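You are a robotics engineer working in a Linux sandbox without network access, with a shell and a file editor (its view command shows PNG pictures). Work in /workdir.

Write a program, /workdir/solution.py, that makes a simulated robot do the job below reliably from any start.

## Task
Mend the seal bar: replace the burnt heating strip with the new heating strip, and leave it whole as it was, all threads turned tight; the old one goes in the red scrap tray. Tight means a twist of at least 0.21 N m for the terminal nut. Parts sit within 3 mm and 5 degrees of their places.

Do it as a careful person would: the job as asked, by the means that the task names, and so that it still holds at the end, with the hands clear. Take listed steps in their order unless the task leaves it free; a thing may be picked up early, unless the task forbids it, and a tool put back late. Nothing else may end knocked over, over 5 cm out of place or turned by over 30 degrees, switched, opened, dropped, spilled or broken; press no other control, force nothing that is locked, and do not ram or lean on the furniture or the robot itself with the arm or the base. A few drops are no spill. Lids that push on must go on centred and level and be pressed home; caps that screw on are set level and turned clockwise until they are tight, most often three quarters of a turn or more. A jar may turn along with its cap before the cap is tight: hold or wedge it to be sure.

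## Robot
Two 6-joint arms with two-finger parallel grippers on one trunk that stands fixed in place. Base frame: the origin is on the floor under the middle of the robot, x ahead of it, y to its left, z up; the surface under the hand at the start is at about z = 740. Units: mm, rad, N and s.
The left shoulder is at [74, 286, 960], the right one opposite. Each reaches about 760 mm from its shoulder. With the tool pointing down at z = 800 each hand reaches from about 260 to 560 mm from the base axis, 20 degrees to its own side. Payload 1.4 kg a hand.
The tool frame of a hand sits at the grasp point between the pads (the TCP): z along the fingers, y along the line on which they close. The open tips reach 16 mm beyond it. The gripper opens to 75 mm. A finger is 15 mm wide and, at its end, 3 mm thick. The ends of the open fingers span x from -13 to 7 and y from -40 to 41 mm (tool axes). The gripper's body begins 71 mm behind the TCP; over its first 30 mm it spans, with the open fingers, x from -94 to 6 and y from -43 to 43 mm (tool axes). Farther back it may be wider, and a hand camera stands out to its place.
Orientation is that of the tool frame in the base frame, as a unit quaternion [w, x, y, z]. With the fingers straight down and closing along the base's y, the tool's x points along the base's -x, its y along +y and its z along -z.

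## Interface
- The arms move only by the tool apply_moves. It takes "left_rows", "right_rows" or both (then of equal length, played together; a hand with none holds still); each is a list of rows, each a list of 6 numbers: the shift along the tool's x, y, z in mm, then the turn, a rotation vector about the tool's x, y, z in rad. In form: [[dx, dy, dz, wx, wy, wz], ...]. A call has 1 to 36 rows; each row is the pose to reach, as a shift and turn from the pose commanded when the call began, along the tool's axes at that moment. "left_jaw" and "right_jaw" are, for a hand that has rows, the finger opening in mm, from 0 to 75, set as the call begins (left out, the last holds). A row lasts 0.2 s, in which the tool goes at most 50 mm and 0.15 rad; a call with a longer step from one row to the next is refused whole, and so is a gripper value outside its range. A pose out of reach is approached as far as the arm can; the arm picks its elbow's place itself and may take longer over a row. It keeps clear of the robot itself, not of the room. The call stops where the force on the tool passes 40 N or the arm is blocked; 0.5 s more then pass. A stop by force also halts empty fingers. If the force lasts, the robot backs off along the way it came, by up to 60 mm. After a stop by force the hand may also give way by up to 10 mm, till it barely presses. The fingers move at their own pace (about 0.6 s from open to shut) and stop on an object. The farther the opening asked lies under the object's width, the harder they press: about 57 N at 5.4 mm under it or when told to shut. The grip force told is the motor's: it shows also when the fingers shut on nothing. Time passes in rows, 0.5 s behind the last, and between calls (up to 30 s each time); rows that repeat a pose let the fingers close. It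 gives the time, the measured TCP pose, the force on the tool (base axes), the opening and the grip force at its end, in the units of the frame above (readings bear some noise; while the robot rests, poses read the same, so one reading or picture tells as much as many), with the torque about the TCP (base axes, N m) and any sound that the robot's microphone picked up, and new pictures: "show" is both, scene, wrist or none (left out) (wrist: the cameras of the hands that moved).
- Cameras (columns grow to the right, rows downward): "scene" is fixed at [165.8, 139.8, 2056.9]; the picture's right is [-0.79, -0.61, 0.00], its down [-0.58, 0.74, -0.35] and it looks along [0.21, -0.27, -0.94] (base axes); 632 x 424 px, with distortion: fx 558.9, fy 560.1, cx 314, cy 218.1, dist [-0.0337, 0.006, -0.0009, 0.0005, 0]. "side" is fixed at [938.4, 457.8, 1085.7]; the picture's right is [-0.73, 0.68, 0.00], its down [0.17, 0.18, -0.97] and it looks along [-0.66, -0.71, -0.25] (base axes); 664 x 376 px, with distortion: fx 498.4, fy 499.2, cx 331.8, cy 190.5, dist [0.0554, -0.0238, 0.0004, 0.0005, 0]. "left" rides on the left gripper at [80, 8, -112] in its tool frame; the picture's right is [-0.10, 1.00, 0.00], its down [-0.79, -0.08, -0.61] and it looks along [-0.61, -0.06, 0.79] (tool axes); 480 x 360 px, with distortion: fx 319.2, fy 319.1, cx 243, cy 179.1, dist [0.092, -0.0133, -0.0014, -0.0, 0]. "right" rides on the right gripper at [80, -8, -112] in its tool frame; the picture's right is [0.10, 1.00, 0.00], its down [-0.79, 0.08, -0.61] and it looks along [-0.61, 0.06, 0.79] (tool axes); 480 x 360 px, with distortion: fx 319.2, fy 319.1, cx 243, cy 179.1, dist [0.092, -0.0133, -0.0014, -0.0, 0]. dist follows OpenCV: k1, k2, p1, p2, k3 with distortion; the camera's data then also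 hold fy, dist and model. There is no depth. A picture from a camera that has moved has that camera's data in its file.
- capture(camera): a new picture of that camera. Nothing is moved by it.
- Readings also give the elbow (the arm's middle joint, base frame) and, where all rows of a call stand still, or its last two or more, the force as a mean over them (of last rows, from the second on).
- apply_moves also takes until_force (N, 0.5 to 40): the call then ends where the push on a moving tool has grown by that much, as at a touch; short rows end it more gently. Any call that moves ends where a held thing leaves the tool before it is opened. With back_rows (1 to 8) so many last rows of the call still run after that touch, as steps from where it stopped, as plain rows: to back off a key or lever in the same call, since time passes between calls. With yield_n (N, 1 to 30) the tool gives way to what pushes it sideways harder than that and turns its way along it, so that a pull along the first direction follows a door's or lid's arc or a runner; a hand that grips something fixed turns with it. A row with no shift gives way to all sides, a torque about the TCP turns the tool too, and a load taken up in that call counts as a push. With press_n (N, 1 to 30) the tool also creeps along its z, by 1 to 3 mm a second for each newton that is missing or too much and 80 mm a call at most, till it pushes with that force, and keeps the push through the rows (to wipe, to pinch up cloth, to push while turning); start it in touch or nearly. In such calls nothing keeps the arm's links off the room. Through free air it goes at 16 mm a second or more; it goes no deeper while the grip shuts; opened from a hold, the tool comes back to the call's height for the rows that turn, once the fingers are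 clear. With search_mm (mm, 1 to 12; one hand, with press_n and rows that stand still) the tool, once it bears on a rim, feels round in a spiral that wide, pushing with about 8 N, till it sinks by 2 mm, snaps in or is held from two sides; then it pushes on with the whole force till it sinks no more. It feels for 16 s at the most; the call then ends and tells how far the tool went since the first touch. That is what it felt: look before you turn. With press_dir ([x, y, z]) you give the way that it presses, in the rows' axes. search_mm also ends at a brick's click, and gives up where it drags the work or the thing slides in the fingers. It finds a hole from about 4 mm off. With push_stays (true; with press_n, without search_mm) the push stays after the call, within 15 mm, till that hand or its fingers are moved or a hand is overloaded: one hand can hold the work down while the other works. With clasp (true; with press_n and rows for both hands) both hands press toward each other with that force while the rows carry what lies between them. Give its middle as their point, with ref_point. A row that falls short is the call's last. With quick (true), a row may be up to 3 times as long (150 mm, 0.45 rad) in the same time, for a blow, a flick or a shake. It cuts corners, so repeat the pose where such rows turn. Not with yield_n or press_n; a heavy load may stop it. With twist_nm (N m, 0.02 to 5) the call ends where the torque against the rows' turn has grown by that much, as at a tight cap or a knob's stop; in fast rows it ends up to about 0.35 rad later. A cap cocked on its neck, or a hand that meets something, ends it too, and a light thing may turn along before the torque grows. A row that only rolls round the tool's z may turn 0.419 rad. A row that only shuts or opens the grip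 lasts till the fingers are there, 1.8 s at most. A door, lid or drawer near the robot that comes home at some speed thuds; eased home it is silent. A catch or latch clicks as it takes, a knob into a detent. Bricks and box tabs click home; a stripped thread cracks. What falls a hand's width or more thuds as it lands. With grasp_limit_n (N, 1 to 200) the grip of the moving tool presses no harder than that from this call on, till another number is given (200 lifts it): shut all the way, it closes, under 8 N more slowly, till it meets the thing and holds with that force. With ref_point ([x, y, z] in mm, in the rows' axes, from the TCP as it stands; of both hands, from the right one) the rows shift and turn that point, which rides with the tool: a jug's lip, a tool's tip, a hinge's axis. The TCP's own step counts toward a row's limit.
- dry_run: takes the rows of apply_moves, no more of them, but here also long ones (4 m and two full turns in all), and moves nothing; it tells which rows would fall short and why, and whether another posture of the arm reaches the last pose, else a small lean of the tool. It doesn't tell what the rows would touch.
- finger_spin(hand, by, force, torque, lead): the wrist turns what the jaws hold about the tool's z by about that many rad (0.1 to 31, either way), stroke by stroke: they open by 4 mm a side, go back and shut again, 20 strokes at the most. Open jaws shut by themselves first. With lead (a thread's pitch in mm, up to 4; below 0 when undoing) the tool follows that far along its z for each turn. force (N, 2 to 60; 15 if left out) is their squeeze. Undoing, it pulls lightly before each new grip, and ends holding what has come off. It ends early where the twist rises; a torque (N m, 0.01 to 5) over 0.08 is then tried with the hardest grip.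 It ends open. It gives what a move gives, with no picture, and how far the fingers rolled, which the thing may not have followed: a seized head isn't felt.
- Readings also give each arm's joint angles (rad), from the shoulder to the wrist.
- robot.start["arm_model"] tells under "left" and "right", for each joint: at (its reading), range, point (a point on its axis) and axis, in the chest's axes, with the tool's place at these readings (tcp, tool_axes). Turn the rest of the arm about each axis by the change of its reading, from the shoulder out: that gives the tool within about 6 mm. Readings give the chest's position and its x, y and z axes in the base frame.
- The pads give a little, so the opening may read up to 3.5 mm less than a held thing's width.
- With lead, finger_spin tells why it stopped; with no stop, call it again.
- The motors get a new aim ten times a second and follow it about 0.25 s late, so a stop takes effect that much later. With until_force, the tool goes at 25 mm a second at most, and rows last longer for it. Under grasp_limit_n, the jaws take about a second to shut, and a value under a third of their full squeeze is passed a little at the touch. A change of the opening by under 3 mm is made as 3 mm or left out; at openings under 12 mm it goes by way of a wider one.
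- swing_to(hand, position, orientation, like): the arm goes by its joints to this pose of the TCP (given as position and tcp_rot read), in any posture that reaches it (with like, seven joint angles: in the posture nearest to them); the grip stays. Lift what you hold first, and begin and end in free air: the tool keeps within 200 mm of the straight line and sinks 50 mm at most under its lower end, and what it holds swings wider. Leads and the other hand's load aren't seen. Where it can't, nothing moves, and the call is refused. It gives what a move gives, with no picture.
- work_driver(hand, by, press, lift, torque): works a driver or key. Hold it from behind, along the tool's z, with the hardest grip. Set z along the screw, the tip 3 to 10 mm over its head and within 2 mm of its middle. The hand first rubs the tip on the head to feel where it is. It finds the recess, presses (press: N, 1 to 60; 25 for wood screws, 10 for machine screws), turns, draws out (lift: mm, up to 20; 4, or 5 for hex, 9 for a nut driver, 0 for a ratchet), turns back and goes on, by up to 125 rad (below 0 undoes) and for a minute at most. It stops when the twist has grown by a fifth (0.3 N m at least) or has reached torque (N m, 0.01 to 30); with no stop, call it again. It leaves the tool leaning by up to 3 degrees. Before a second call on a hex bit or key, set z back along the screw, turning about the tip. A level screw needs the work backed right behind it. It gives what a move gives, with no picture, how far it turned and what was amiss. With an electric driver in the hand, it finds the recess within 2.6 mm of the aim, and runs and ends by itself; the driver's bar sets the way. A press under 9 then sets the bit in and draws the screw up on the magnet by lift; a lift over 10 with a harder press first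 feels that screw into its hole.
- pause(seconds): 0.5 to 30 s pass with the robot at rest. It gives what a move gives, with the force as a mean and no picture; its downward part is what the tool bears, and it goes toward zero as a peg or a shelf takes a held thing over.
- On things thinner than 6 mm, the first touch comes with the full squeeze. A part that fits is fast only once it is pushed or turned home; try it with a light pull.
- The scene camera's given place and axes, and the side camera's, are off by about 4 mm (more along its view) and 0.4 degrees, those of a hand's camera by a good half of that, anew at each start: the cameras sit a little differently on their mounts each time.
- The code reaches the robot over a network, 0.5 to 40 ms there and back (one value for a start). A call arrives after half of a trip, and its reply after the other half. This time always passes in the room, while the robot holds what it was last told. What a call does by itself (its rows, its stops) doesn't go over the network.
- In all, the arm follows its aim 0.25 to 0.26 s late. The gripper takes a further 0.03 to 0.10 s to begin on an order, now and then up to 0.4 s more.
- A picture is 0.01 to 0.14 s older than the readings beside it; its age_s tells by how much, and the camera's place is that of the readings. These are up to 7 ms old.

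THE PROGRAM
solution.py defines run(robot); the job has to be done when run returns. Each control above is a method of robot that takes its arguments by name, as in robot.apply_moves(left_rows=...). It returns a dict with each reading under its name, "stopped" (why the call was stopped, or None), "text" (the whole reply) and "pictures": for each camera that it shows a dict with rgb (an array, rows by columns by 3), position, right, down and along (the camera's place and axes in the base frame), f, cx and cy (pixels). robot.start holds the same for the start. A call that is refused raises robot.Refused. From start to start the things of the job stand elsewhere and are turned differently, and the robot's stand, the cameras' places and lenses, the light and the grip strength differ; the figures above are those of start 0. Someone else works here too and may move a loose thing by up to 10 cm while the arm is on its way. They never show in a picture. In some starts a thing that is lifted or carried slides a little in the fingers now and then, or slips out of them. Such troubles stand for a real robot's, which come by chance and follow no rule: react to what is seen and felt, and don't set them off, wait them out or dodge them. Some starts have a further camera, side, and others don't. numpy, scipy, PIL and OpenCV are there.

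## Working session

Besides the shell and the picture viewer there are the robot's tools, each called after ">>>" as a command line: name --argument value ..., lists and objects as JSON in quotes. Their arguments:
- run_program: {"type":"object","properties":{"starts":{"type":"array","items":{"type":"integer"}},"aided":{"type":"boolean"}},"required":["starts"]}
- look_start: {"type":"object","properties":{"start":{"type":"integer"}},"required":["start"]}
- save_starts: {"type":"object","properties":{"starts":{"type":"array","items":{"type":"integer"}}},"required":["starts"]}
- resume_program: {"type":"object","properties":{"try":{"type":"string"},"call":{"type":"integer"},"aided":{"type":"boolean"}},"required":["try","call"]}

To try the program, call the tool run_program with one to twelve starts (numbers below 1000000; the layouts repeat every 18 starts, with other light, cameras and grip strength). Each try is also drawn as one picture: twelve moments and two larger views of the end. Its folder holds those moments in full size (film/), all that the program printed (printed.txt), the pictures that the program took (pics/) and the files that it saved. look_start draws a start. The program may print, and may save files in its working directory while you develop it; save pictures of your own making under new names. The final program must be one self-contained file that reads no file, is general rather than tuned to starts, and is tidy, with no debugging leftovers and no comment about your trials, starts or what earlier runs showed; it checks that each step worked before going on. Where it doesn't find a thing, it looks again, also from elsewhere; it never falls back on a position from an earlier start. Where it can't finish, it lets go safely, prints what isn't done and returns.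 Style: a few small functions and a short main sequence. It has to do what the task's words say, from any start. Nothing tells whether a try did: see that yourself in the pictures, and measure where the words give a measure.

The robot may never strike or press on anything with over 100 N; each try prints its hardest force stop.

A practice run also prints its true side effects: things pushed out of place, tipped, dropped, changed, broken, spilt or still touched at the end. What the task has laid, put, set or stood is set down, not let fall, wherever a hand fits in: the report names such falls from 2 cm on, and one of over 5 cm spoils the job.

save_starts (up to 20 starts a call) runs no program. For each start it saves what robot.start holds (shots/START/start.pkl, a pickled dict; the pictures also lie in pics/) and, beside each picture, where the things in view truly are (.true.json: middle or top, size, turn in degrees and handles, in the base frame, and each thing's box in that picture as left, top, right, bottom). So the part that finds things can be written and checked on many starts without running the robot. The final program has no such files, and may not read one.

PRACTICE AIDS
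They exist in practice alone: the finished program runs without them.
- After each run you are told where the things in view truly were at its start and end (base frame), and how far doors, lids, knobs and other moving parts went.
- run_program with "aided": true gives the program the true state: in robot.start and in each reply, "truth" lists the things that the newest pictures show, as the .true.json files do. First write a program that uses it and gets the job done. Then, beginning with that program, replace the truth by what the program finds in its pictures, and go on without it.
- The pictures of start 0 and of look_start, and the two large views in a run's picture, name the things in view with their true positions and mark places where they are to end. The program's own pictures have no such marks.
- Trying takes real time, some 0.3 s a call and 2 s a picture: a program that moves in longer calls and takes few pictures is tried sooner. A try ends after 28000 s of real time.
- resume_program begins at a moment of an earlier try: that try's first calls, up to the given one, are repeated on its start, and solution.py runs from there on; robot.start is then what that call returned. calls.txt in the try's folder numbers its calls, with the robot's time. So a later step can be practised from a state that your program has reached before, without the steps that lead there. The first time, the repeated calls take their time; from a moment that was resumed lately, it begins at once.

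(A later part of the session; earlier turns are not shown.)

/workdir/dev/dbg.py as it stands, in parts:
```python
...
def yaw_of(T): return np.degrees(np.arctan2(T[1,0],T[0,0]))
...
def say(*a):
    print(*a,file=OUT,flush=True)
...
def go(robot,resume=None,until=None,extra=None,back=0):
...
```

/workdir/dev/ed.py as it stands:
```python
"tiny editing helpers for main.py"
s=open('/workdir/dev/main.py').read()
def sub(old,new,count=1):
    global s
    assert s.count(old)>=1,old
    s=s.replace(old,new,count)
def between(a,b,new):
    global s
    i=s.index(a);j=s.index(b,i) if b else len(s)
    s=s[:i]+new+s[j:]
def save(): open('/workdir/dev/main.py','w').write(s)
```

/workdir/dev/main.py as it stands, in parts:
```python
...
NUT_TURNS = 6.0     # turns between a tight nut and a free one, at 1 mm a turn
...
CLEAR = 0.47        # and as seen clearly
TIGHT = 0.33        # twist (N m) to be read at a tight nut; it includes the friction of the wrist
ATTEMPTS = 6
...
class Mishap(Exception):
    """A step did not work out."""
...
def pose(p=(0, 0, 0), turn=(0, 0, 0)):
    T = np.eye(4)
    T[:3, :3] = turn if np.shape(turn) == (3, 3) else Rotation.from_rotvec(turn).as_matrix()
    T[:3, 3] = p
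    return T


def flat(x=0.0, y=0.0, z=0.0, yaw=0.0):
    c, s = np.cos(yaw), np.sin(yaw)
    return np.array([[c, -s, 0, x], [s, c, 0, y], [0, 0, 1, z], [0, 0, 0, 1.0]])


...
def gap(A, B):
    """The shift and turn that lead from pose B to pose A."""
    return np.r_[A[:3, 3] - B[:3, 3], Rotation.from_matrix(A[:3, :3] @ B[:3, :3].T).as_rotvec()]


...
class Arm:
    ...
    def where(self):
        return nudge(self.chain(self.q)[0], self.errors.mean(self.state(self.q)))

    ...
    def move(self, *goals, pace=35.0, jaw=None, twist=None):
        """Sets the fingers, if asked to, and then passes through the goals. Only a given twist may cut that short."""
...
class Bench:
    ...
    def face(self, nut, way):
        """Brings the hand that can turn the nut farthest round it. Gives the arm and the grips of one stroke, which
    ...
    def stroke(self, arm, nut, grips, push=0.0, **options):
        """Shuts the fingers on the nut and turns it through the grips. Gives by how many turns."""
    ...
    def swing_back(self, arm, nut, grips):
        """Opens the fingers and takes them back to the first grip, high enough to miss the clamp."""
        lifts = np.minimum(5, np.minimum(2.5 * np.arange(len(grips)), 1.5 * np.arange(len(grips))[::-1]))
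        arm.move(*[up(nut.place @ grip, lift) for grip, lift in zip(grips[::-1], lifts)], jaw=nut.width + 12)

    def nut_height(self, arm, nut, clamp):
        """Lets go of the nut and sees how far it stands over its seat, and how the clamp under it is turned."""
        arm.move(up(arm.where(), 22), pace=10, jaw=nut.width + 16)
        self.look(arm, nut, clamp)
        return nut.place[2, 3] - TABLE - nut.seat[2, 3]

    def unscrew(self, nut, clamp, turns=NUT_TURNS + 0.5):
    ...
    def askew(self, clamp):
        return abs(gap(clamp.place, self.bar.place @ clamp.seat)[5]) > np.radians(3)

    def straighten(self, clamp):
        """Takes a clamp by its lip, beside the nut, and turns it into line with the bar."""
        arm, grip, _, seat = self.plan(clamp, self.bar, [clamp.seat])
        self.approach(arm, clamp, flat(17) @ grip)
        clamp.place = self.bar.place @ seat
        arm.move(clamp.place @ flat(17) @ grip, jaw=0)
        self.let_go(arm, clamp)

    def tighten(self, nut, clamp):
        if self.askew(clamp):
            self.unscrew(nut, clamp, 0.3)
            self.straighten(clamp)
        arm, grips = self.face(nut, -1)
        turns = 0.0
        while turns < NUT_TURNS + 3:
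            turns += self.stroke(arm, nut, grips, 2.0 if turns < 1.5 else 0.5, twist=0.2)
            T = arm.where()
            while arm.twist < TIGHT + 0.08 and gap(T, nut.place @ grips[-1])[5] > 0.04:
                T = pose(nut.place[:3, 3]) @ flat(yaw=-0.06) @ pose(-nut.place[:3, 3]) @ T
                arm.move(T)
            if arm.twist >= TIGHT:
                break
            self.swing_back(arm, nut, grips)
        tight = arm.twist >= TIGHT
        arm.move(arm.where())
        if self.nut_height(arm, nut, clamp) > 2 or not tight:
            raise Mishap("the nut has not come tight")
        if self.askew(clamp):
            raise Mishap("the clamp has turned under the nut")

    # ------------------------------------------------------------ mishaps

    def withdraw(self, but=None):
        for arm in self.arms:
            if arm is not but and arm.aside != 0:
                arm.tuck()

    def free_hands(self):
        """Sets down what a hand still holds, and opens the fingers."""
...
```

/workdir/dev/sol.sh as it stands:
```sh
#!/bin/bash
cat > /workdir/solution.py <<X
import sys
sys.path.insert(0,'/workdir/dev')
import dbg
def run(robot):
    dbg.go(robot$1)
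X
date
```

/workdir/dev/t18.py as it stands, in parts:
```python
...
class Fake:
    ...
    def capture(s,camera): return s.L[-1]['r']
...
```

```bash
cd /workdir/dev && cat /workdir/runs/029_start4/dbg.txt | cut -c1-200
```

```text
  look 454  | jig 0.68 arm(-1.5 1.2 -0.5|0.3 0.3 0.0) | seal bar 0.78 0.2 -1.1 0.0 -0.2° | terminal  0.77 0.2 0.3 -0.2 0.0°
  look 456  | jig 0.86 arm(0.1 -0.2 0.1|-0.1 -0.0 -0.1) | seal bar 0.75 0.0 -0.7 0.0 0.0° | terminal  0.77 -0.0 0.1 -0.8 -0.0°
  look 458  | jig 0.77 arm(0.2 0.4 0.0|0.1 0.0 0.1) | seal bar 0.67 -0.1 -0.6 0.0 -0.0° | terminal  0.75 0.1 -0.1 0.2 -0.0°
  look 460  | jig 0.76 arm(0.1 -0.4 0.0|-0.1 0.0 -0.1) | seal bar 0.58 -0.2 -0.3 0.0 -0.1° | terminal  0.80 -0.1 -0.3 0.8 0.0°
  face right lean 0 19
  creep grip M [0.02, -0.14, 0.05] F [-0.9 -0.2  1.8] yaw -95.6 26.7 [-180.0] []
  creep -0.05 M [-0.09, 0.12, 0.25] F [-2.1 -0.1  0.4] yaw -96.8 26.7 [-180.0] []
  creep -0.05 M [0.01, 0.02, 0.21] F [-1.9  0.1  0.5] yaw -99.6 26.6 [180.0] []
  creep -0.05 M [-0.01, 0.1, 0.2] F [-0.6 -0.5  1.1] yaw -102.1 26.2 [180.0] []
  creep -0.05 M [0.01, -0.05, 0.31] F [-2.8 -1.1 -1.3] yaw -104.4 26.2 [180.0] []
  creep -0.05 M [-0.03, -0.13, 0.4] F [-1.5 -0.1  1. ] yaw -107.1 26.2 [179.0] []
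  creep -0.05 M [-0.01, -0.03, 0.55] F [-0.4  1.  -1.1] yaw -109.5 26.2 [177.0] []
  creep -0.05 M [0.05, 0.07, 0.45] F [-1.2 -0.3  1.1] yaw -112.1 26.2 [175.0] []
  creep -0.05 M [-0.07, -0.05, 0.53] F [-1.3  0.5 -0.6] yaw -114.5 26.2 [172.0] []
  creep -0.05 M [-0.02, -0.03, 0.62] F [-1.4 -0.2  2.1] yaw -117.2 26.2 [171.0] []
  creep -0.05 M [0.12, 0.16, 0.58] F [-0.9 -0.1  0.7] yaw -119.5 26.2 [169.0] []
  creep -0.05 M [-0.05, -0.09, 0.67] F [-1.6 -0.2  0.7] yaw -122.3 26.4 [167.0] []
  creep -0.05 M [-0.04, -0.03, 0.64] F [-0.6  1.  -1.4] yaw -125.1 26.6 [166.0] []
  creep -0.05 M [0.1, 0.03, 0.57] F [-1.1 -0.2  0.9] yaw -128.5 26.7 [165.0] []
  creep -0.05 M [-0.15, -0.09, 0.58] F [0.  1.8 0.7] yaw -131.9 26.8 [165.0] []
  creep -0.05 M [0.06, 0.05, 0.43] F [-0.6 -0.7 -1.5] yaw -135.2 26.8 [164.0] []
  creep -0.05 M [0.09, 0.04, 0.36] F [-1.8 -1.2 -0.7] yaw -138.3 26.8 [164.0] []
  creep -0.05 M [0.03, 0.0, 0.3] F [-1.7  0.1  0.9] yaw -141.7 26.8 [164.0] []
  creep -0.05 M [-0.06, -0.02, 0.2] F [-2.2  0.1 -0.9] yaw -145.2 26.6 [164.0] []
  creep -0.05 M [-0.06, 0.02, 0.3] F [-0.1  1.2 -2.3] yaw -148.2 26.2 [164.0] []
  creep -0.05 M [-0.07, 0.02, 0.31] F [-1.7 -1.4 -4.5] yaw -150.5 26.2 [164.0] []
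  creep -0.05 M [0.13, 0.09, 0.46] F [-0.2 -0.8 -1.7] yaw -152.5 26.2 [164.0] []
  creep -0.05 M [-0.11, 0.02, 0.56] F [-1.8  0.6  0.3] yaw -154.4 26.2 [163.0] []
  creep 0.06 M [0.19, -0.05, 0.17] F [-1.6 -1.5  0.5] yaw -154.0 26.2 [163.0] []
  creep 0.06 M [0.09, 0.09, -0.23] F [ 2.7  0.3 -2.1] yaw -152.6 26.2 [163.0] []
  creep 0.06 M [0.05, 0.03, -0.4] F [ 2.6 -0.6 -2.3] yaw -150.1 26.2 [164.0] []
  creep 0.06 M [0.02, 0.07, -0.53] F [ 2.4 -1.  -2.8] yaw -147.7 26.2 [164.0] []
  creep 0.06 M [-0.01, -0.02, -0.58] F [ 0.3 -1.2 -3.7] yaw -144.7 26.2 [167.0] []
  creep 0.06 M [0.06, 0.02, -0.49] F [ 1.9  0.  -0.4] yaw -140.9 26.2 [171.0] []
  creep 0.06 M [-0.07, 0.2, -0.51] F [ 4.7  1.9 -2.2] yaw -136.7 26.2 [175.0] []
  creep 0.06 M [-0.01, -0.24, -0.39] F [ 2.  -0.2 -2.4] yaw -132.8 26.2 [178.0] []
  creep 0.06 M [-0.11, 0.19, -0.42] F [ 3.6  0.3 -0.9] yaw -129.0 26.2 [-178.0] []
  creep 0.06 M [0.13, -0.09, -0.33] F [-2.2 -2.7  0.8] yaw -125.6 26.2 [-174.0] []
  creep 0.06 M [0.15, -0.1, -0.28] F [ 1.6  0.1 -1. ] yaw -121.7 26.2 [-170.0] []
  creep 0.06 M [-0.08, -0.04, -0.18] F [ 2.1  0.9 -0.4] yaw -117.9 26.2 [-167.0] []
  creep 0.06 M [-0.02, 0.13, -0.13] F [ 2.2  1.6 -0.4] yaw -114.5 26.2 [-163.0] []
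  creep 0.06 M [0.17, -0.02, -0.11] F [ 2.7 -0.7 -0.5] yaw -110.8 26.2 [-159.0] []
  creep 0.06 M [0.12, -0.2, -0.1] F [ 1.6  0.2 -0.3] yaw -107.1 26.2 [-156.0] []
  creep 0.06 M [0.05, -0.19, -0.07] F [ 2.4  0.1 -0.8] yaw -103.7 26.2 [-152.0] []
  creep 0.06 M [0.04, -0.2, -0.08] F [2.8 0.2 0.7] yaw -100.0 26.2 [-148.0] []
  creep 0.06 M [-0.15, -0.08, -0.08] F [2.1 1.3 0.2] yaw -96.3 26.2 [-145.0] []
  creep 0.06 M [-0.12, 0.25, -0.03] F [ 3.3  1.4 -0.9] yaw -93.0 26.2 [-141.0] []
  creep 0.06 M [0.1, -0.28, -0.06] F [ 1.4  0.4 -0.2] yaw -89.7 26.2 [-138.0] []
  creep 0.06 M [-0.03, 0.06, -0.05] F [2.9 0.9 0.5] yaw -86.0 26.2 [-134.0] []
  creep 0.06 M [0.13, -0.24, -0.12] F [0.7 1.  2.7] yaw -82.8 26.2 [-131.0] []
  creep 0.06 M [0.15, -0.28, -0.06] F [1.1 1.1 2.3] yaw -79.3 26.2 [-127.0] []
  creep 0.06 M [0.03, 0.17, -0.08] F [0.2 0.8 0.6] yaw -75.6 26.2 [-124.0] []
  creep 0.06 M [0.06, -0.11, -0.05] F [0.7 1.9 1.8] yaw -72.3 26.2 [-120.0] []
  creep 0.06 M [-0.16, 0.19, -0.08] F [2.2 3.5 1.1] yaw -68.7 26.2 [-117.0] []
  creep -0.06 M [0.17, -0.24, 0.03] F [-2.8 -0.8  1.9] yaw -72.2 26.2 [-120.0] []
  creep -0.06 M [-0.22, 0.07, 0.1] F [-1.9  1.   1.5] yaw -75.4 26.2 [-123.0] []
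  creep -0.06 M [0.12, -0.13, 0.09] F [-3.6 -0.7  1. ] yaw -78.5 26.2 [-126.0] []
  creep -0.06 M [-0.11, 0.15, 0.04] F [-2.  -0.3 -0.6] yaw -82.4 26.2 [-130.0] []
  creep -0.06 M [0.08, -0.26, 0.0] F [-2.8 -1.2  1.3] yaw -86.1 26.2 [-134.0] []
  creep -0.06 M [0.1, 0.06, 0.02] F [-1.8  0.   0.2] yaw -89.2 26.2 [-137.0] []
  creep -0.06 M [-0.19, 0.08, 0.07] F [-0.2  1.4 -0.5] yaw -92.3 26.2 [-140.0] []
  creep -0.06 M [0.2, -0.07, 0.08] F [-2.5 -1.8  0.9] yaw -96.3 26.2 [-144.0] []
  creep -0.06 M [-0.05, -0.1, 0.08] F [-2.2  0.1 -0.6] yaw -99.4 26.2 [-147.0] []
  creep -0.06 M [-0.07, -0.14, 0.08] F [-3.8 -0.1  0.5] yaw -102.2 26.2 [-149.0] []
  creep -0.06 M [-0.05, 0.24, 0.04] F [-1.9  0.  -0.3] yaw -106.1 26.2 [-153.0] []
  creep -0.06 M [0.01, -0.1, 0.1] F [-2.9 -1.  -0.8] yaw -109.4 26.2 [-156.0] []
  creep -0.06 M [0.05, 0.12, 0.09] F [-1.7 -1.   0. ] yaw -112.5 26.2 [-159.0] []
  creep -0.06 M [-0.06, 0.07, 0.15] F [-1.3 -0.8 -1.8] yaw -115.9 26.2 [-162.0] []
  creep -0.06 M [0.03, 0.04, 0.19] F [-1.2 -0.9  0.6] yaw -119.2 26.2 [-166.0] []
  creep -0.06 M [-0.03, -0.22, 0.23] F [-3.3 -1.  -0.2] yaw -122.5 26.2 [-169.0] []
  creep -0.06 M [-0.02, -0.23, 0.35] F [-4.3 -1.9  0.4] yaw -125.5 26.2 [-171.0] []
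  creep -0.06 M [0.05, 0.14, 0.25] F [-1.8  0.2 -0.8] yaw -128.5 26.2 [-174.0] []
  creep -0.06 M [0.0, 0.0, 0.33] F [-2.4 -1.1  0.4] yaw -131.6 26.1 [-177.0] []
  creep -0.06 M [0.0, 0.01, 0.4] F [-1.2 -0.8  0.6] yaw -134.9 26.1 [-180.0] []
  creep -0.06 M [0.04, 0.04, 0.44] F [-2.2  0.   0.5] yaw -138.0 26.2 [178.0] []
  creep -0.06 M [-0.18, -0.04, 0.59] F [ 0.8  2.4 -0.6] yaw -141.1 26.2 [175.0] []
  creep -0.06 M [0.01, -0.15, 0.59] F [-4.2 -1.2  0.7] yaw -144.3 26.2 [173.0] []
  creep -0.06 M [0.06, 0.04, 0.55] F [-2.  -0.6 -0.2] yaw -147.5 26.2 [170.0] []
  creep -0.06 M [-0.1, 0.03, 0.61] F [-1.5  0.7  0.5] yaw -150.6 26.2 [168.0] []
  creep -0.06 M [-0.04, -0.04, 0.66] F [-0.6  1.1 -1.5] yaw -153.7 26.4 [166.0] []
DONE
```

```bash
cd /workdir/dev && python3 - <<'X'
import pickle,numpy as np
L=pickle.load(open('/workdir/runs/028_start4/log.pkl','rb'))
for l in L:
    if l['n'] in (365,366,376,415): print(l['n'],l['r']['text'][:1500],'\n')
import collections
keys=collections.Counter(k for run in ('026_start4','027_start4','028_start4','029_start4') for l in pickle.load(open(f'/workdir/runs/{run}/log.pkl','rb')) for k in l['r'])
print(keys)
X
```

```text
365 t: 843.8
left_position: [247.2, 295.5, 1006.6]
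left_tcp_rot: [0.034, -0.006, 0.999, 0.011]
left_ft_force: [0.6, -0.1, -0.2]
left_moment: [0.03, -0.01, 0.0]
left_opening: 44.4
left_grasp_force: 0.0
left_joint angles: [0.035, -0.211, 0.0, 1.899, 1.388, 1.595, 0.047]
left_elbow: [25.0, 300.8, 1218.1]
right_position: [482.2, -13.3, 811.1]
right_tcp_rot: [-0.134, 0.767, -0.612, -0.14]
right_ft_force: [-4.1, -2.2, -2.0]
right_moment: [0.15, -0.06, -0.02]
right_opening: 26.8
right_grasp_force: 49.8
right_joint angles: [0.56, 0.976, 0.0, 1.051, 0.949, 1.218, -1.204]
right_elbow: [261.9, -173.0, 1108.0]
right joints allow a turn about the tool's z of: [3.316, -0.698]
chest position: [-0.0, -0.0, 959.9]
chest axes: [[1.0, 0.0, -0.0001], [0.0, 1.0, 0.0], [0.0001, 0.0, 1.0]]
stopped in row 4 (right hand): the torque grew by the amount asked; the commanded pose is now the measured one 

366 t: 844.5
left_position: [247.2, 295.5, 1006.6]
left_tcp_rot: [0.034, -0.006, 0.999, 0.011]
left_ft_force: [0.0, 0.8, 0.1]
left_moment: [0.05, 0.01, 0.01]
left_opening: 44.4
left_grasp_force: 0.2
left_joint angles: [0.035, -0.211, 0.0, 1.899, 1.388, 1.595, 0.047]
left_elbow: [25.0, 300.8, 1218.1]
right_position: [482.3, -12.7, 811.7]
right_tcp_rot: [-0.137, 0.753, -0.63, -0.135]
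right_ft_force: [5.5, 2.3, 0.5]
right_moment: [0.11, 0.15, 0.25]
right_opening: 26.8
right_grasp_force: 50.5
right_joint angles: [0.562, 0.963, 0.0, 1.072, 0.92, 1.229, -1.152]
right_elbow: [260.0, -174.0, 1110.9]
right joints allow a turn about the tool's z of: [3.316, -0.873]
chest position: [-0.0, -0.0, 959.9]
chest axes: [[1.0, 0.0, 0.0], [0.0, 1.0, 0.0], [0.0, 0.0, 1.0]] 

376 t: 851.8
left_position: [247.2, 295.5, 1006.6]
left_tcp_rot: [0.034, -0.006, 0.999, 0.011]
left_ft_force: [-0.6, 0.3, -0.1]
left_moment: [-0.04, -0.02, -0.01]
left_opening: 44.4
left_grasp_force: 0.0
left_joint angles: [0.035, -0.211, 0.0, 1.899, 1.388, 1.595, 0.047]
left_elbow: [25.0, 300.8, 1218.1]
right_position: [486.0, -14.4, 811.6]
right_tcp_rot: [0.179, -0.53, 0.825, 0.084]
right_ft_force: [0.7, 1.2, -3.6]
right_moment: [0.1, 0.04, 0.14]
right_opening: 26.6
right_grasp_force: 49.7
right_joint angles: [0.581, 0.873, 0.0, 1.257, 0.648, 1.41, -0.531]
right_elbow: [245.9, -177.9, 1129.9]
right joints allow a turn about the tool's z of: [2.618, -1.571]
chest position: [0.1, -0.0, 959.9]
chest axes: [[1.0, 0.0, -0.0001], [0.0, 1.0, 0.0], [0.0001, 0.0, 1.0]] 

415 t: 902.5
left_position: [247.2, 295.5, 1006.6]
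left_tcp_rot: [0.034, -0.006, 0.999, 0.011]
left_ft_force: [0.2, -0.4, 0.2]
left_moment: [0.02, 0.0, 0.05]
left_opening: 44.4
left_grasp_force: 0.0
left_joint angles: [0.035, -0.211, 0.0, 1.899, 1.388, 1.595, 0.047]
left_elbow: [25.0, 300.8, 1218.1]
right_position: [480.1, -21.5, 813.2]
right_tcp_rot: [0.188, -0.285, 0.939, 0.034]
right_ft_force: [-0.2, 0.8, -0.9]
right_moment: [0.11, -0.05, -0.07]
right_opening: 26.8
right_grasp_force: 50.3
right_joint angles: [0.602, 0.843, 0.0, 1.304, 0.614, 1.62, 0.003]
right_elbow: [238.7, -177.0, 1136.1]
right joints allow a turn about the tool's z of: [2.094, -2.094]
chest position: [-0.0, -0.0, 959.9]
chest axes: [[1.0, 0.0, 0.0], [0.0, 1.0, 0.0], [0.0, 0.0, 1.0]]
stopped in row 13 (right hand): the torque grew by the amount asked; the commanded pose is now the measured one 

Counter({'stopped': 494, 'text': 494, 'truth': 494, 'pictures': 494, 't': 327, 'left_position': 327, 'left_tcp_rot': 327, 'left_ft_force': 327, 'left_moment': 327, 'left_opening': 327, 'left_grasp_force': 327, 'left_joint angles': 327, 'left_elbow': 327, 'right_position': 327, 'right_tcp_rot': 327, 'right_ft_force': 327, 'right_moment': 327, 'right_opening': 327, 'right_grasp_force': 327, 'right_joint angles': 327, 'right_elbow': 327, 'chest position': 327, 'chest axes': 327, "right joints allow a turn about the tool's z of": 308, 'taken': 171, "left joints allow a turn about the tool's z of": 15, 'left_mean force': 7, 'right_mean force': 7, 'arm_model': 4, 'stopped in row 16 (right hand)': 2, 'stopped in row 3 (right hand)': 1, 'stopped in row 15 (right hand)': 1, 'stopped in row 4 (right hand)': 1, 'stopped in row 13 (right hand)': 1})
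```

```bash
cd /workdir/dev && cat > /workdir/solution.py <<'X'
import sys
sys.path.insert(0,'/workdir/dev')
import dbg
from main import *
def extra(B):
    nut=B.nuts[0];arm,grips=B.face(nut,-1);R=dbg.R
    def show(w):
        r=R.capture(camera=arm.side);last=[l['r'] for l in R.log if l['call']=='apply_moves'][-1]
        dbg.say('  creep',w,'M',np.array(last[arm.side+'_moment']).round(2).tolist(),'F',np.array(last[arm.side+'_ft_force']),'yaw %.1f'%dbg.yaw_of(arm.where()),arm.opening,[(t['yaw'],t['tilt'],t['centre']) for t in r['truth'] if t['name'] in ('terminal nut','end clamp') and t['centre'][0]>400])
    arm.move(jaw=0);T=arm.where();show('grip')
    def turn(a):
        nonlocal T
        T=pose(nut.place[:3, 3]) @ flat(yaw=a) @ pose(-nut.place[:3, 3]) @ T;arm.move(T);show('%.2f'%a)
    for k in range(20): turn(-0.06)
    for k in range(10): turn(0.12)
    for k in range(16): turn(-0.08)
    arm.move(arm.where());arm.move(jaw=45)
def run(robot):
    dbg.VERBOSE=0
    dbg.go(robot,resume=('026_start4',354),until=15,extra=extra)
X
```

```text
(no output)
```

>>> resume_program --try "026_start4" --call 354 --aided true

```text
start 4: the program ran to its end; ended at 881 s after 106 calls; force stops 0; side effects: none; picture: runs/030_start4/film.png
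truly, at the start (base frame, mm): new heating strip middle [443.0, -176.0, 756.0], turned -134.0 degrees; non-stick cover middle [368.0, -135.0, 775.0], turned -135.0 degrees; end clamp middle [475.0, -29.0, 787.0], turned -135.0 degrees; end clamp middle [262.0, -242.0, 787.0], turned 45.0 degrees; terminal nut middle [480.0, -23.0, 802.0], turned -135.0 degrees; terminal nut middle [257.0, -247.0, 802.0], turned -135.0 degrees; scrap top [215.0, -108.0, 744.0], turned -142.0 degrees; seal bar middle [368.0, -135.0, 775.0], turned -135.0 degrees; red scrap tray middle [215.0, -108.0, 752.0], turned -142.0 degrees; strip rest middle [461.0, -194.0, 747.0], turned -134.0 degrees; leaflet middle [606.0, -345.0, 873.0], turned -132.0 degrees; figure seven type block middle [104.0, -525.0, 761.0], turned -135.0 degrees; type tray middle [16.0, -473.0, 746.0], turned -135.0 degrees; figure two type block middle [22.0, -514.0, 761.0], turned -135.0 degrees; figure four type block middle [68.0, -561.0, 761.0], turned -135.0 degrees
truly, at the end (base frame, mm): non-stick cover middle [368.0, -136.0, 775.0], turned -135.0 degrees; end clamp middle [477.0, -29.0, 787.0], turned -119.0 degrees; end clamp middle [261.0, -242.0, 787.0], turned 45.0 degrees; terminal nut middle [480.0, -23.0, 802.0], turned 119.0 degrees; terminal nut middle [287.0, -342.0, 748.0], turned 179.0 degrees; burnt heating strip middle [217.0, -108.0, 746.0], turned -142.0 degrees; scrap top [215.0, -108.0, 744.0], turned -142.0 degrees; seal bar middle [368.0, -135.0, 775.0], turned -135.0 degrees; strip rest middle [461.0, -194.0, 747.0], turned -134.0 degrees; red scrap tray middle [215.0, -108.0, 752.0], turned -142.0 degrees; leaflet middle [606.0, -345.0, 873.0], turned -132.0 degrees
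```

```bash
cd /workdir/dev && cat /workdir/runs/030_start4/dbg.txt | cut -c1-200
```

```text
  look 357  | jig 0.52 arm(-1.1 0.8 0.4|0.1 0.2 0.2) | seal bar 0.50 1.4 -1.3 0.0 0.2° | terminal  0.75 -0.7 -0.9 -0.3 0.0°
  look 359  | jig 0.38 | terminal  0.75 -0.0 0.1 -0.4 0.0°
  look 361  | jig 0.44 | terminal  0.79 0.0 0.0 -0.1 0.0°
  look 363  | jig 0.40 | terminal  0.73 -0.1 0.1 -0.0 0.0°
  face right lean 22 19
  creep grip M [0.09, -0.12, 0.1] F [-0.1 -0.8  2.3] yaw -78.1 26.8 [(-119.0, 0, [477.0, -29.0, 787.0]), (131.0, 0, [480.0, -23.0, 802.0])]
  creep -0.06 M [0.06, 0.03, 0.39] F [ 5.3  1.8 -0.4] yaw -79.1 26.8 [(-119.0, 0, [477.0, -29.0, 787.0]), (131.0, 0, [480.0, -23.0, 802.0])]
  creep -0.06 M [0.03, 0.01, 0.35] F [ 4.7  2.4 -0.1] yaw -82.7 26.8 [(-119.0, 0, [477.0, -29.0, 787.0]), (130.0, 0, [480.0, -23.0, 802.0])]
  creep -0.06 M [0.02, 0.02, 0.28] F [ 0.4 -0.9 -2.3] yaw -86.2 26.7 [(-119.0, 0, [477.0, -29.0, 787.0]), (130.0, 0, [480.0, -23.0, 802.0])]
  creep -0.06 M [0.09, -0.09, 0.17] F [ 4.8  2.3 -0.9] yaw -90.3 26.4 [(-119.0, 0, [477.0, -29.0, 787.0]), (130.0, 0, [480.0, -23.0, 802.0])]
  creep -0.06 M [0.11, 0.13, 0.38] F [ 2.4 -0.5  0.9] yaw -93.3 26.2 [(-119.0, 0, [477.0, -29.0, 787.0]), (130.0, 0, [480.0, -23.0, 802.0])]
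  creep -0.06 M [0.06, 0.09, 0.5] F [1.8 0.1 0. ] yaw -95.8 26.2 [(-119.0, 0, [477.0, -29.0, 787.0]), (129.0, 0, [480.0, -23.0, 802.0])]
  creep -0.06 M [0.06, 0.12, 0.61] F [4.3 0.6 0.2] yaw -98.6 26.2 [(-119.0, 0, [477.0, -29.0, 787.0]), (127.0, 0, [480.0, -23.0, 802.0])]
  creep -0.06 M [0.06, 0.02, 0.59] F [ 4.3  0.4 -0.5] yaw -102.0 26.2 [(-119.0, 0, [477.0, -29.0, 787.0]), (124.0, 0, [480.0, -23.0, 802.0])]
  creep -0.06 M [0.07, 0.05, 0.66] F [5.6 0.8 0.7] yaw -105.1 26.2 [(-119.0, 0, [476.0, -29.0, 787.0]), (122.0, 0, [480.0, -23.0, 802.0])]
  creep -0.06 M [0.08, 0.09, 0.69] F [ 4.7  1.3 -0.3] yaw -108.2 26.4 [(-119.0, 0, [477.0, -29.0, 787.0]), (120.0, 0, [480.0, -23.0, 802.0])]
  creep -0.06 M [0.03, 0.11, 0.63] F [3.4 0.1 0.8] yaw -111.8 26.6 [(-119.0, 0, [477.0, -29.0, 787.0]), (120.0, 0, [480.0, -23.0, 802.0])]
  creep -0.06 M [-0.02, -0.01, 0.56] F [ 4.6  2.5 -0.8] yaw -116.0 26.8 [(-119.0, 0, [477.0, -29.0, 787.0]), (119.0, 0, [480.0, -23.0, 802.0])]
  creep -0.06 M [0.04, 0.06, 0.48] F [ 3.6  2.3 -2.1] yaw -119.5 26.8 [(-119.0, 0, [477.0, -29.0, 787.0]), (119.0, 0, [480.0, -23.0, 802.0])]
  creep -0.06 M [-0.01, 0.05, 0.4] F [4.2 1.8 0.1] yaw -123.5 26.8 [(-119.0, 0, [477.0, -29.0, 787.0]), (119.0, 0, [480.0, -23.0, 802.0])]
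  creep -0.06 M [-0.05, 0.07, 0.3] F [ 4.6  1.5 -0.9] yaw -127.6 26.7 [(-119.0, 0, [477.0, -29.0, 787.0]), (119.0, 0, [480.0, -23.0, 802.0])]
  creep -0.06 M [0.07, 0.09, 0.23] F [3.  0.7 1. ] yaw -131.7 26.4 [(-119.0, 0, [477.0, -29.0, 787.0]), (119.0, 0, [480.0, -23.0, 802.0])]
  creep -0.06 M [0.04, -0.07, 0.32] F [ 2.5 -0.3  0.5] yaw -134.0 26.2 [(-119.0, 0, [477.0, -29.0, 787.0]), (118.0, 0, [480.0, -23.0, 802.0])]
  creep -0.06 M [-0.04, 0.08, 0.5] F [ 2.9  1.5 -1.7] yaw -136.8 26.2 [(-119.0, 0, [477.0, -29.0, 787.0]), (118.0, 0, [480.0, -23.0, 802.0])]
  creep -0.06 M [0.1, 0.08, 0.68] F [-2.9 -4.6  1.8] yaw -139.1 26.2 [(-119.0, 0, [477.0, -29.0, 787.0]), (118.0, 0, [480.0, -23.0, 802.0])]
  creep -0.06 M [0.09, 0.0, 0.73] F [-4.2 -5.3 -0.2] yaw -142.2 26.6 [(-119.0, 0, [477.0, -29.0, 787.0]), (117.0, 0, [480.0, -23.0, 802.0])]
  creep 0.12 M [-0.19, 0.1, -0.19] F [3.5 4.  0.7] yaw -140.5 26.4 [(-119.0, 0, [477.0, -29.0, 787.0]), (117.0, 0, [480.0, -23.0, 802.0])]
  creep 0.12 M [-0.04, -0.13, -0.46] F [-2.6  0.2 -0.3] yaw -136.1 26.2 [(-119.0, 0, [477.0, -29.0, 787.0]), (118.0, 0, [480.0, -23.0, 802.0])]
  creep 0.12 M [-0.12, -0.02, -0.63] F [-1.2  2.1 -0.7] yaw -129.6 26.2 [(-119.0, 0, [477.0, -29.0, 787.0]), (123.0, 0, [480.0, -23.0, 802.0])]
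  creep 0.12 M [-0.19, 0.04, -0.52] F [-5.7 -0.8  0. ] yaw -121.9 26.2 [(-119.0, 0, [477.0, -29.0, 787.0]), (130.0, 0, [480.0, -23.0, 802.0])]
  creep 0.12 M [0.03, -0.1, -0.31] F [-5.2 -2.  -0.5] yaw -114.5 26.2 [(-119.0, 0, [477.0, -29.0, 787.0]), (138.0, 0, [480.0, -23.0, 802.0])]
  creep 0.12 M [-0.13, 0.2, -0.22] F [-2.7 -1.7 -0.5] yaw -107.1 26.2 [(-119.0, 0, [477.0, -29.0, 787.0]), (145.0, 0, [480.0, -23.0, 802.0])]
  creep 0.12 M [-0.11, 0.18, -0.11] F [-3.2 -1.6 -1.2] yaw -99.6 26.2 [(-119.0, 0, [477.0, -29.0, 787.0]), (153.0, 0, [480.0, -23.0, 802.0])]
  creep 0.12 M [-0.1, 0.22, -0.1] F [-3.3 -1.8  0.6] yaw -92.6 26.2 [(-119.0, 0, [477.0, -29.0, 787.0]), (160.0, 0, [480.0, -23.0, 802.0])]
  creep 0.12 M [-0.17, 0.22, -0.08] F [-5.1 -0.9  0.6] yaw -85.5 26.2 [(-119.0, 0, [477.0, -29.0, 787.0]), (167.0, 0, [480.0, -23.0, 802.0])]
  creep 0.12 M [-0.2, 0.03, -0.09] F [1.4 1.5 1.2] yaw -78.5 26.2 [(-119.0, 0, [477.0, -29.0, 787.0]), (174.0, 0, [480.0, -23.0, 802.0])]
  creep -0.08 M [0.11, 0.12, 0.06] F [ 5.3  1.  -0.6] yaw -82.4 26.2 [(-119.0, 0, [477.0, -29.0, 787.0]), (170.0, 0, [480.0, -23.0, 802.0])]
  creep -0.08 M [0.06, 0.08, 0.04] F [-1.5 -1.5 -2. ] yaw -86.7 26.2 [(-119.0, 0, [477.0, -29.0, 787.0]), (166.0, 0, [480.0, -23.0, 802.0])]
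  creep -0.08 M [0.15, 0.02, 0.07] F [-2.3 -2.4 -1.4] yaw -91.2 26.2 [(-119.0, 0, [477.0, -29.0, 787.0]), (162.0, 0, [480.0, -23.0, 802.0])]
  creep -0.08 M [-0.05, -0.06, 0.08] F [3.9 2.6 0.5] yaw -95.5 26.2 [(-119.0, 0, [477.0, -29.0, 787.0]), (158.0, 0, [480.0, -23.0, 802.0])]
  creep -0.08 M [-0.06, 0.3, 0.14] F [5.5 2.5 0.3] yaw -100.1 26.2 [(-119.0, 0, [477.0, -29.0, 787.0]), (153.0, 0, [480.0, -23.0, 802.0])]
  creep -0.08 M [-0.06, 0.01, 0.17] F [3.9 1.7 0. ] yaw -104.3 26.2 [(-119.0, 0, [477.0, -29.0, 787.0]), (149.0, 0, [480.0, -23.0, 802.0])]
  creep -0.08 M [0.12, 0.02, 0.19] F [ 2.3  0.1 -3.3] yaw -108.9 26.2 [(-119.0, 0, [477.0, -29.0, 787.0]), (145.0, 0, [480.0, -23.0, 802.0])]
  creep -0.08 M [0.05, -0.1, 0.25] F [3.9 1.6 0.2] yaw -112.9 26.2 [(-119.0, 0, [477.0, -29.0, 787.0]), (141.0, 0, [480.0, -23.0, 802.0])]
  creep -0.08 M [0.1, -0.01, 0.3] F [ 3.5  0.8 -2.3] yaw -117.0 26.2 [(-119.0, 0, [477.0, -29.0, 787.0]), (137.0, 0, [480.0, -23.0, 802.0])]
  creep -0.08 M [0.13, 0.07, 0.43] F [ 2.3  0.5 -0.2] yaw -121.3 26.2 [(-119.0, 0, [477.0, -29.0, 787.0]), (133.0, 0, [480.0, -23.0, 802.0])]
  creep -0.08 M [-0.09, 0.2, 0.5] F [ 7.4  3.1 -1.3] yaw -125.3 26.2 [(-119.0, 0, [477.0, -29.0, 787.0]), (130.0, 0, [480.0, -23.0, 802.0])]
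  creep -0.08 M [0.01, 0.12, 0.56] F [ 5.4  1.5 -0.9] yaw -129.4 26.2 [(-119.0, 0, [477.0, -29.0, 787.0]), (126.0, 0, [480.0, -23.0, 802.0])]
  creep -0.08 M [-0.04, 0.18, 0.72] F [5.9 1.  0.4] yaw -133.8 26.2 [(-119.0, 0, [477.0, -29.0, 787.0]), (123.0, 0, [480.0, -23.0, 802.0])]
  creep -0.08 M [0.01, 0.08, 0.69] F [ 1.3 -0.2 -2.8] yaw -137.6 26.2 [(-119.0, 0, [476.0, -29.0, 787.0]), (120.0, 0, [480.0, -23.0, 802.0])]
  creep -0.08 M [0.01, 0.08, 0.63] F [ 1.4 -1.1 -0.8] yaw -142.9 26.7 [(-119.0, 0, [477.0, -29.0, 787.0]), (119.0, 0, [480.0, -23.0, 802.0])]
  creep -0.08 M [0.0, 0.1, 0.58] F [ 1.7 -0.3  0.8] yaw -148.1 26.8 [(-119.0, 0, [477.0, -29.0, 787.0]), (119.0, 0, [480.0, -23.0, 802.0])]
DONE
```

```bash
cd /workdir/dev && python3 - <<'X'
from ed import *
sub("TIGHT = 0.33 ","TIGHT = 0.38 ")
between('    def tighten(self, nut, clamp):','    # ------------------------------------------------------------ mishaps','''    def creep(self, arm, nut, end):
        """Turns on in small steps, up to the grip `end` at most. Once the twist is reached, it adds a little more and
        tells so."""
        def turned(T, angle):
            return pose(nut.place[:3, 3]) @ flat(yaw=-angle) @ pose(-nut.place[:3, 3]) @ T

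        T = arm.where()
        while arm.twist < TIGHT:
            if gap(T, nut.place @ end)[5] < 0.04:
                return False
            T = turned(T, 0.06)
            arm.move(T)
        arm.move(turned(T, 0.08))
        arm.move(arm.where())
        return True

    def tighten(self, nut, clamp):
        if self.askew(clamp):
            self.unscrew(nut, clamp, 0.3)
            self.straighten(clamp)
        arm, grips = self.face(nut, -1)
        turns, tight = 0.0, False
        while not tight and turns < NUT_TURNS + 3:
            if turns:
                self.swing_back(arm, nut, grips)
            turns += self.stroke(arm, nut, grips, 2.0 if turns < 1.5 else 0.5, twist=0.2)
            tight = self.creep(arm, nut, grips[-1])
        if self.nut_height(arm, nut, clamp) > 2.5 or not tight:
            raise Mishap("the nut has not come tight")
        if self.askew(clamp):
            raise Mishap("the clamp has turned under the nut")

''')
save()
X
./sol.sh; df -h /workdir | tail -1; du -sh /workdir/runs; free -m
```

```text
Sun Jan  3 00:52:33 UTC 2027
/dev/vda        252G  2.6G   79G   4% /
1.1G	/workdir/runs
               total        used        free      shared  buff/cache   available
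Mem:            3984         344        3621          13         240        3640
Swap:              0           0           0
```

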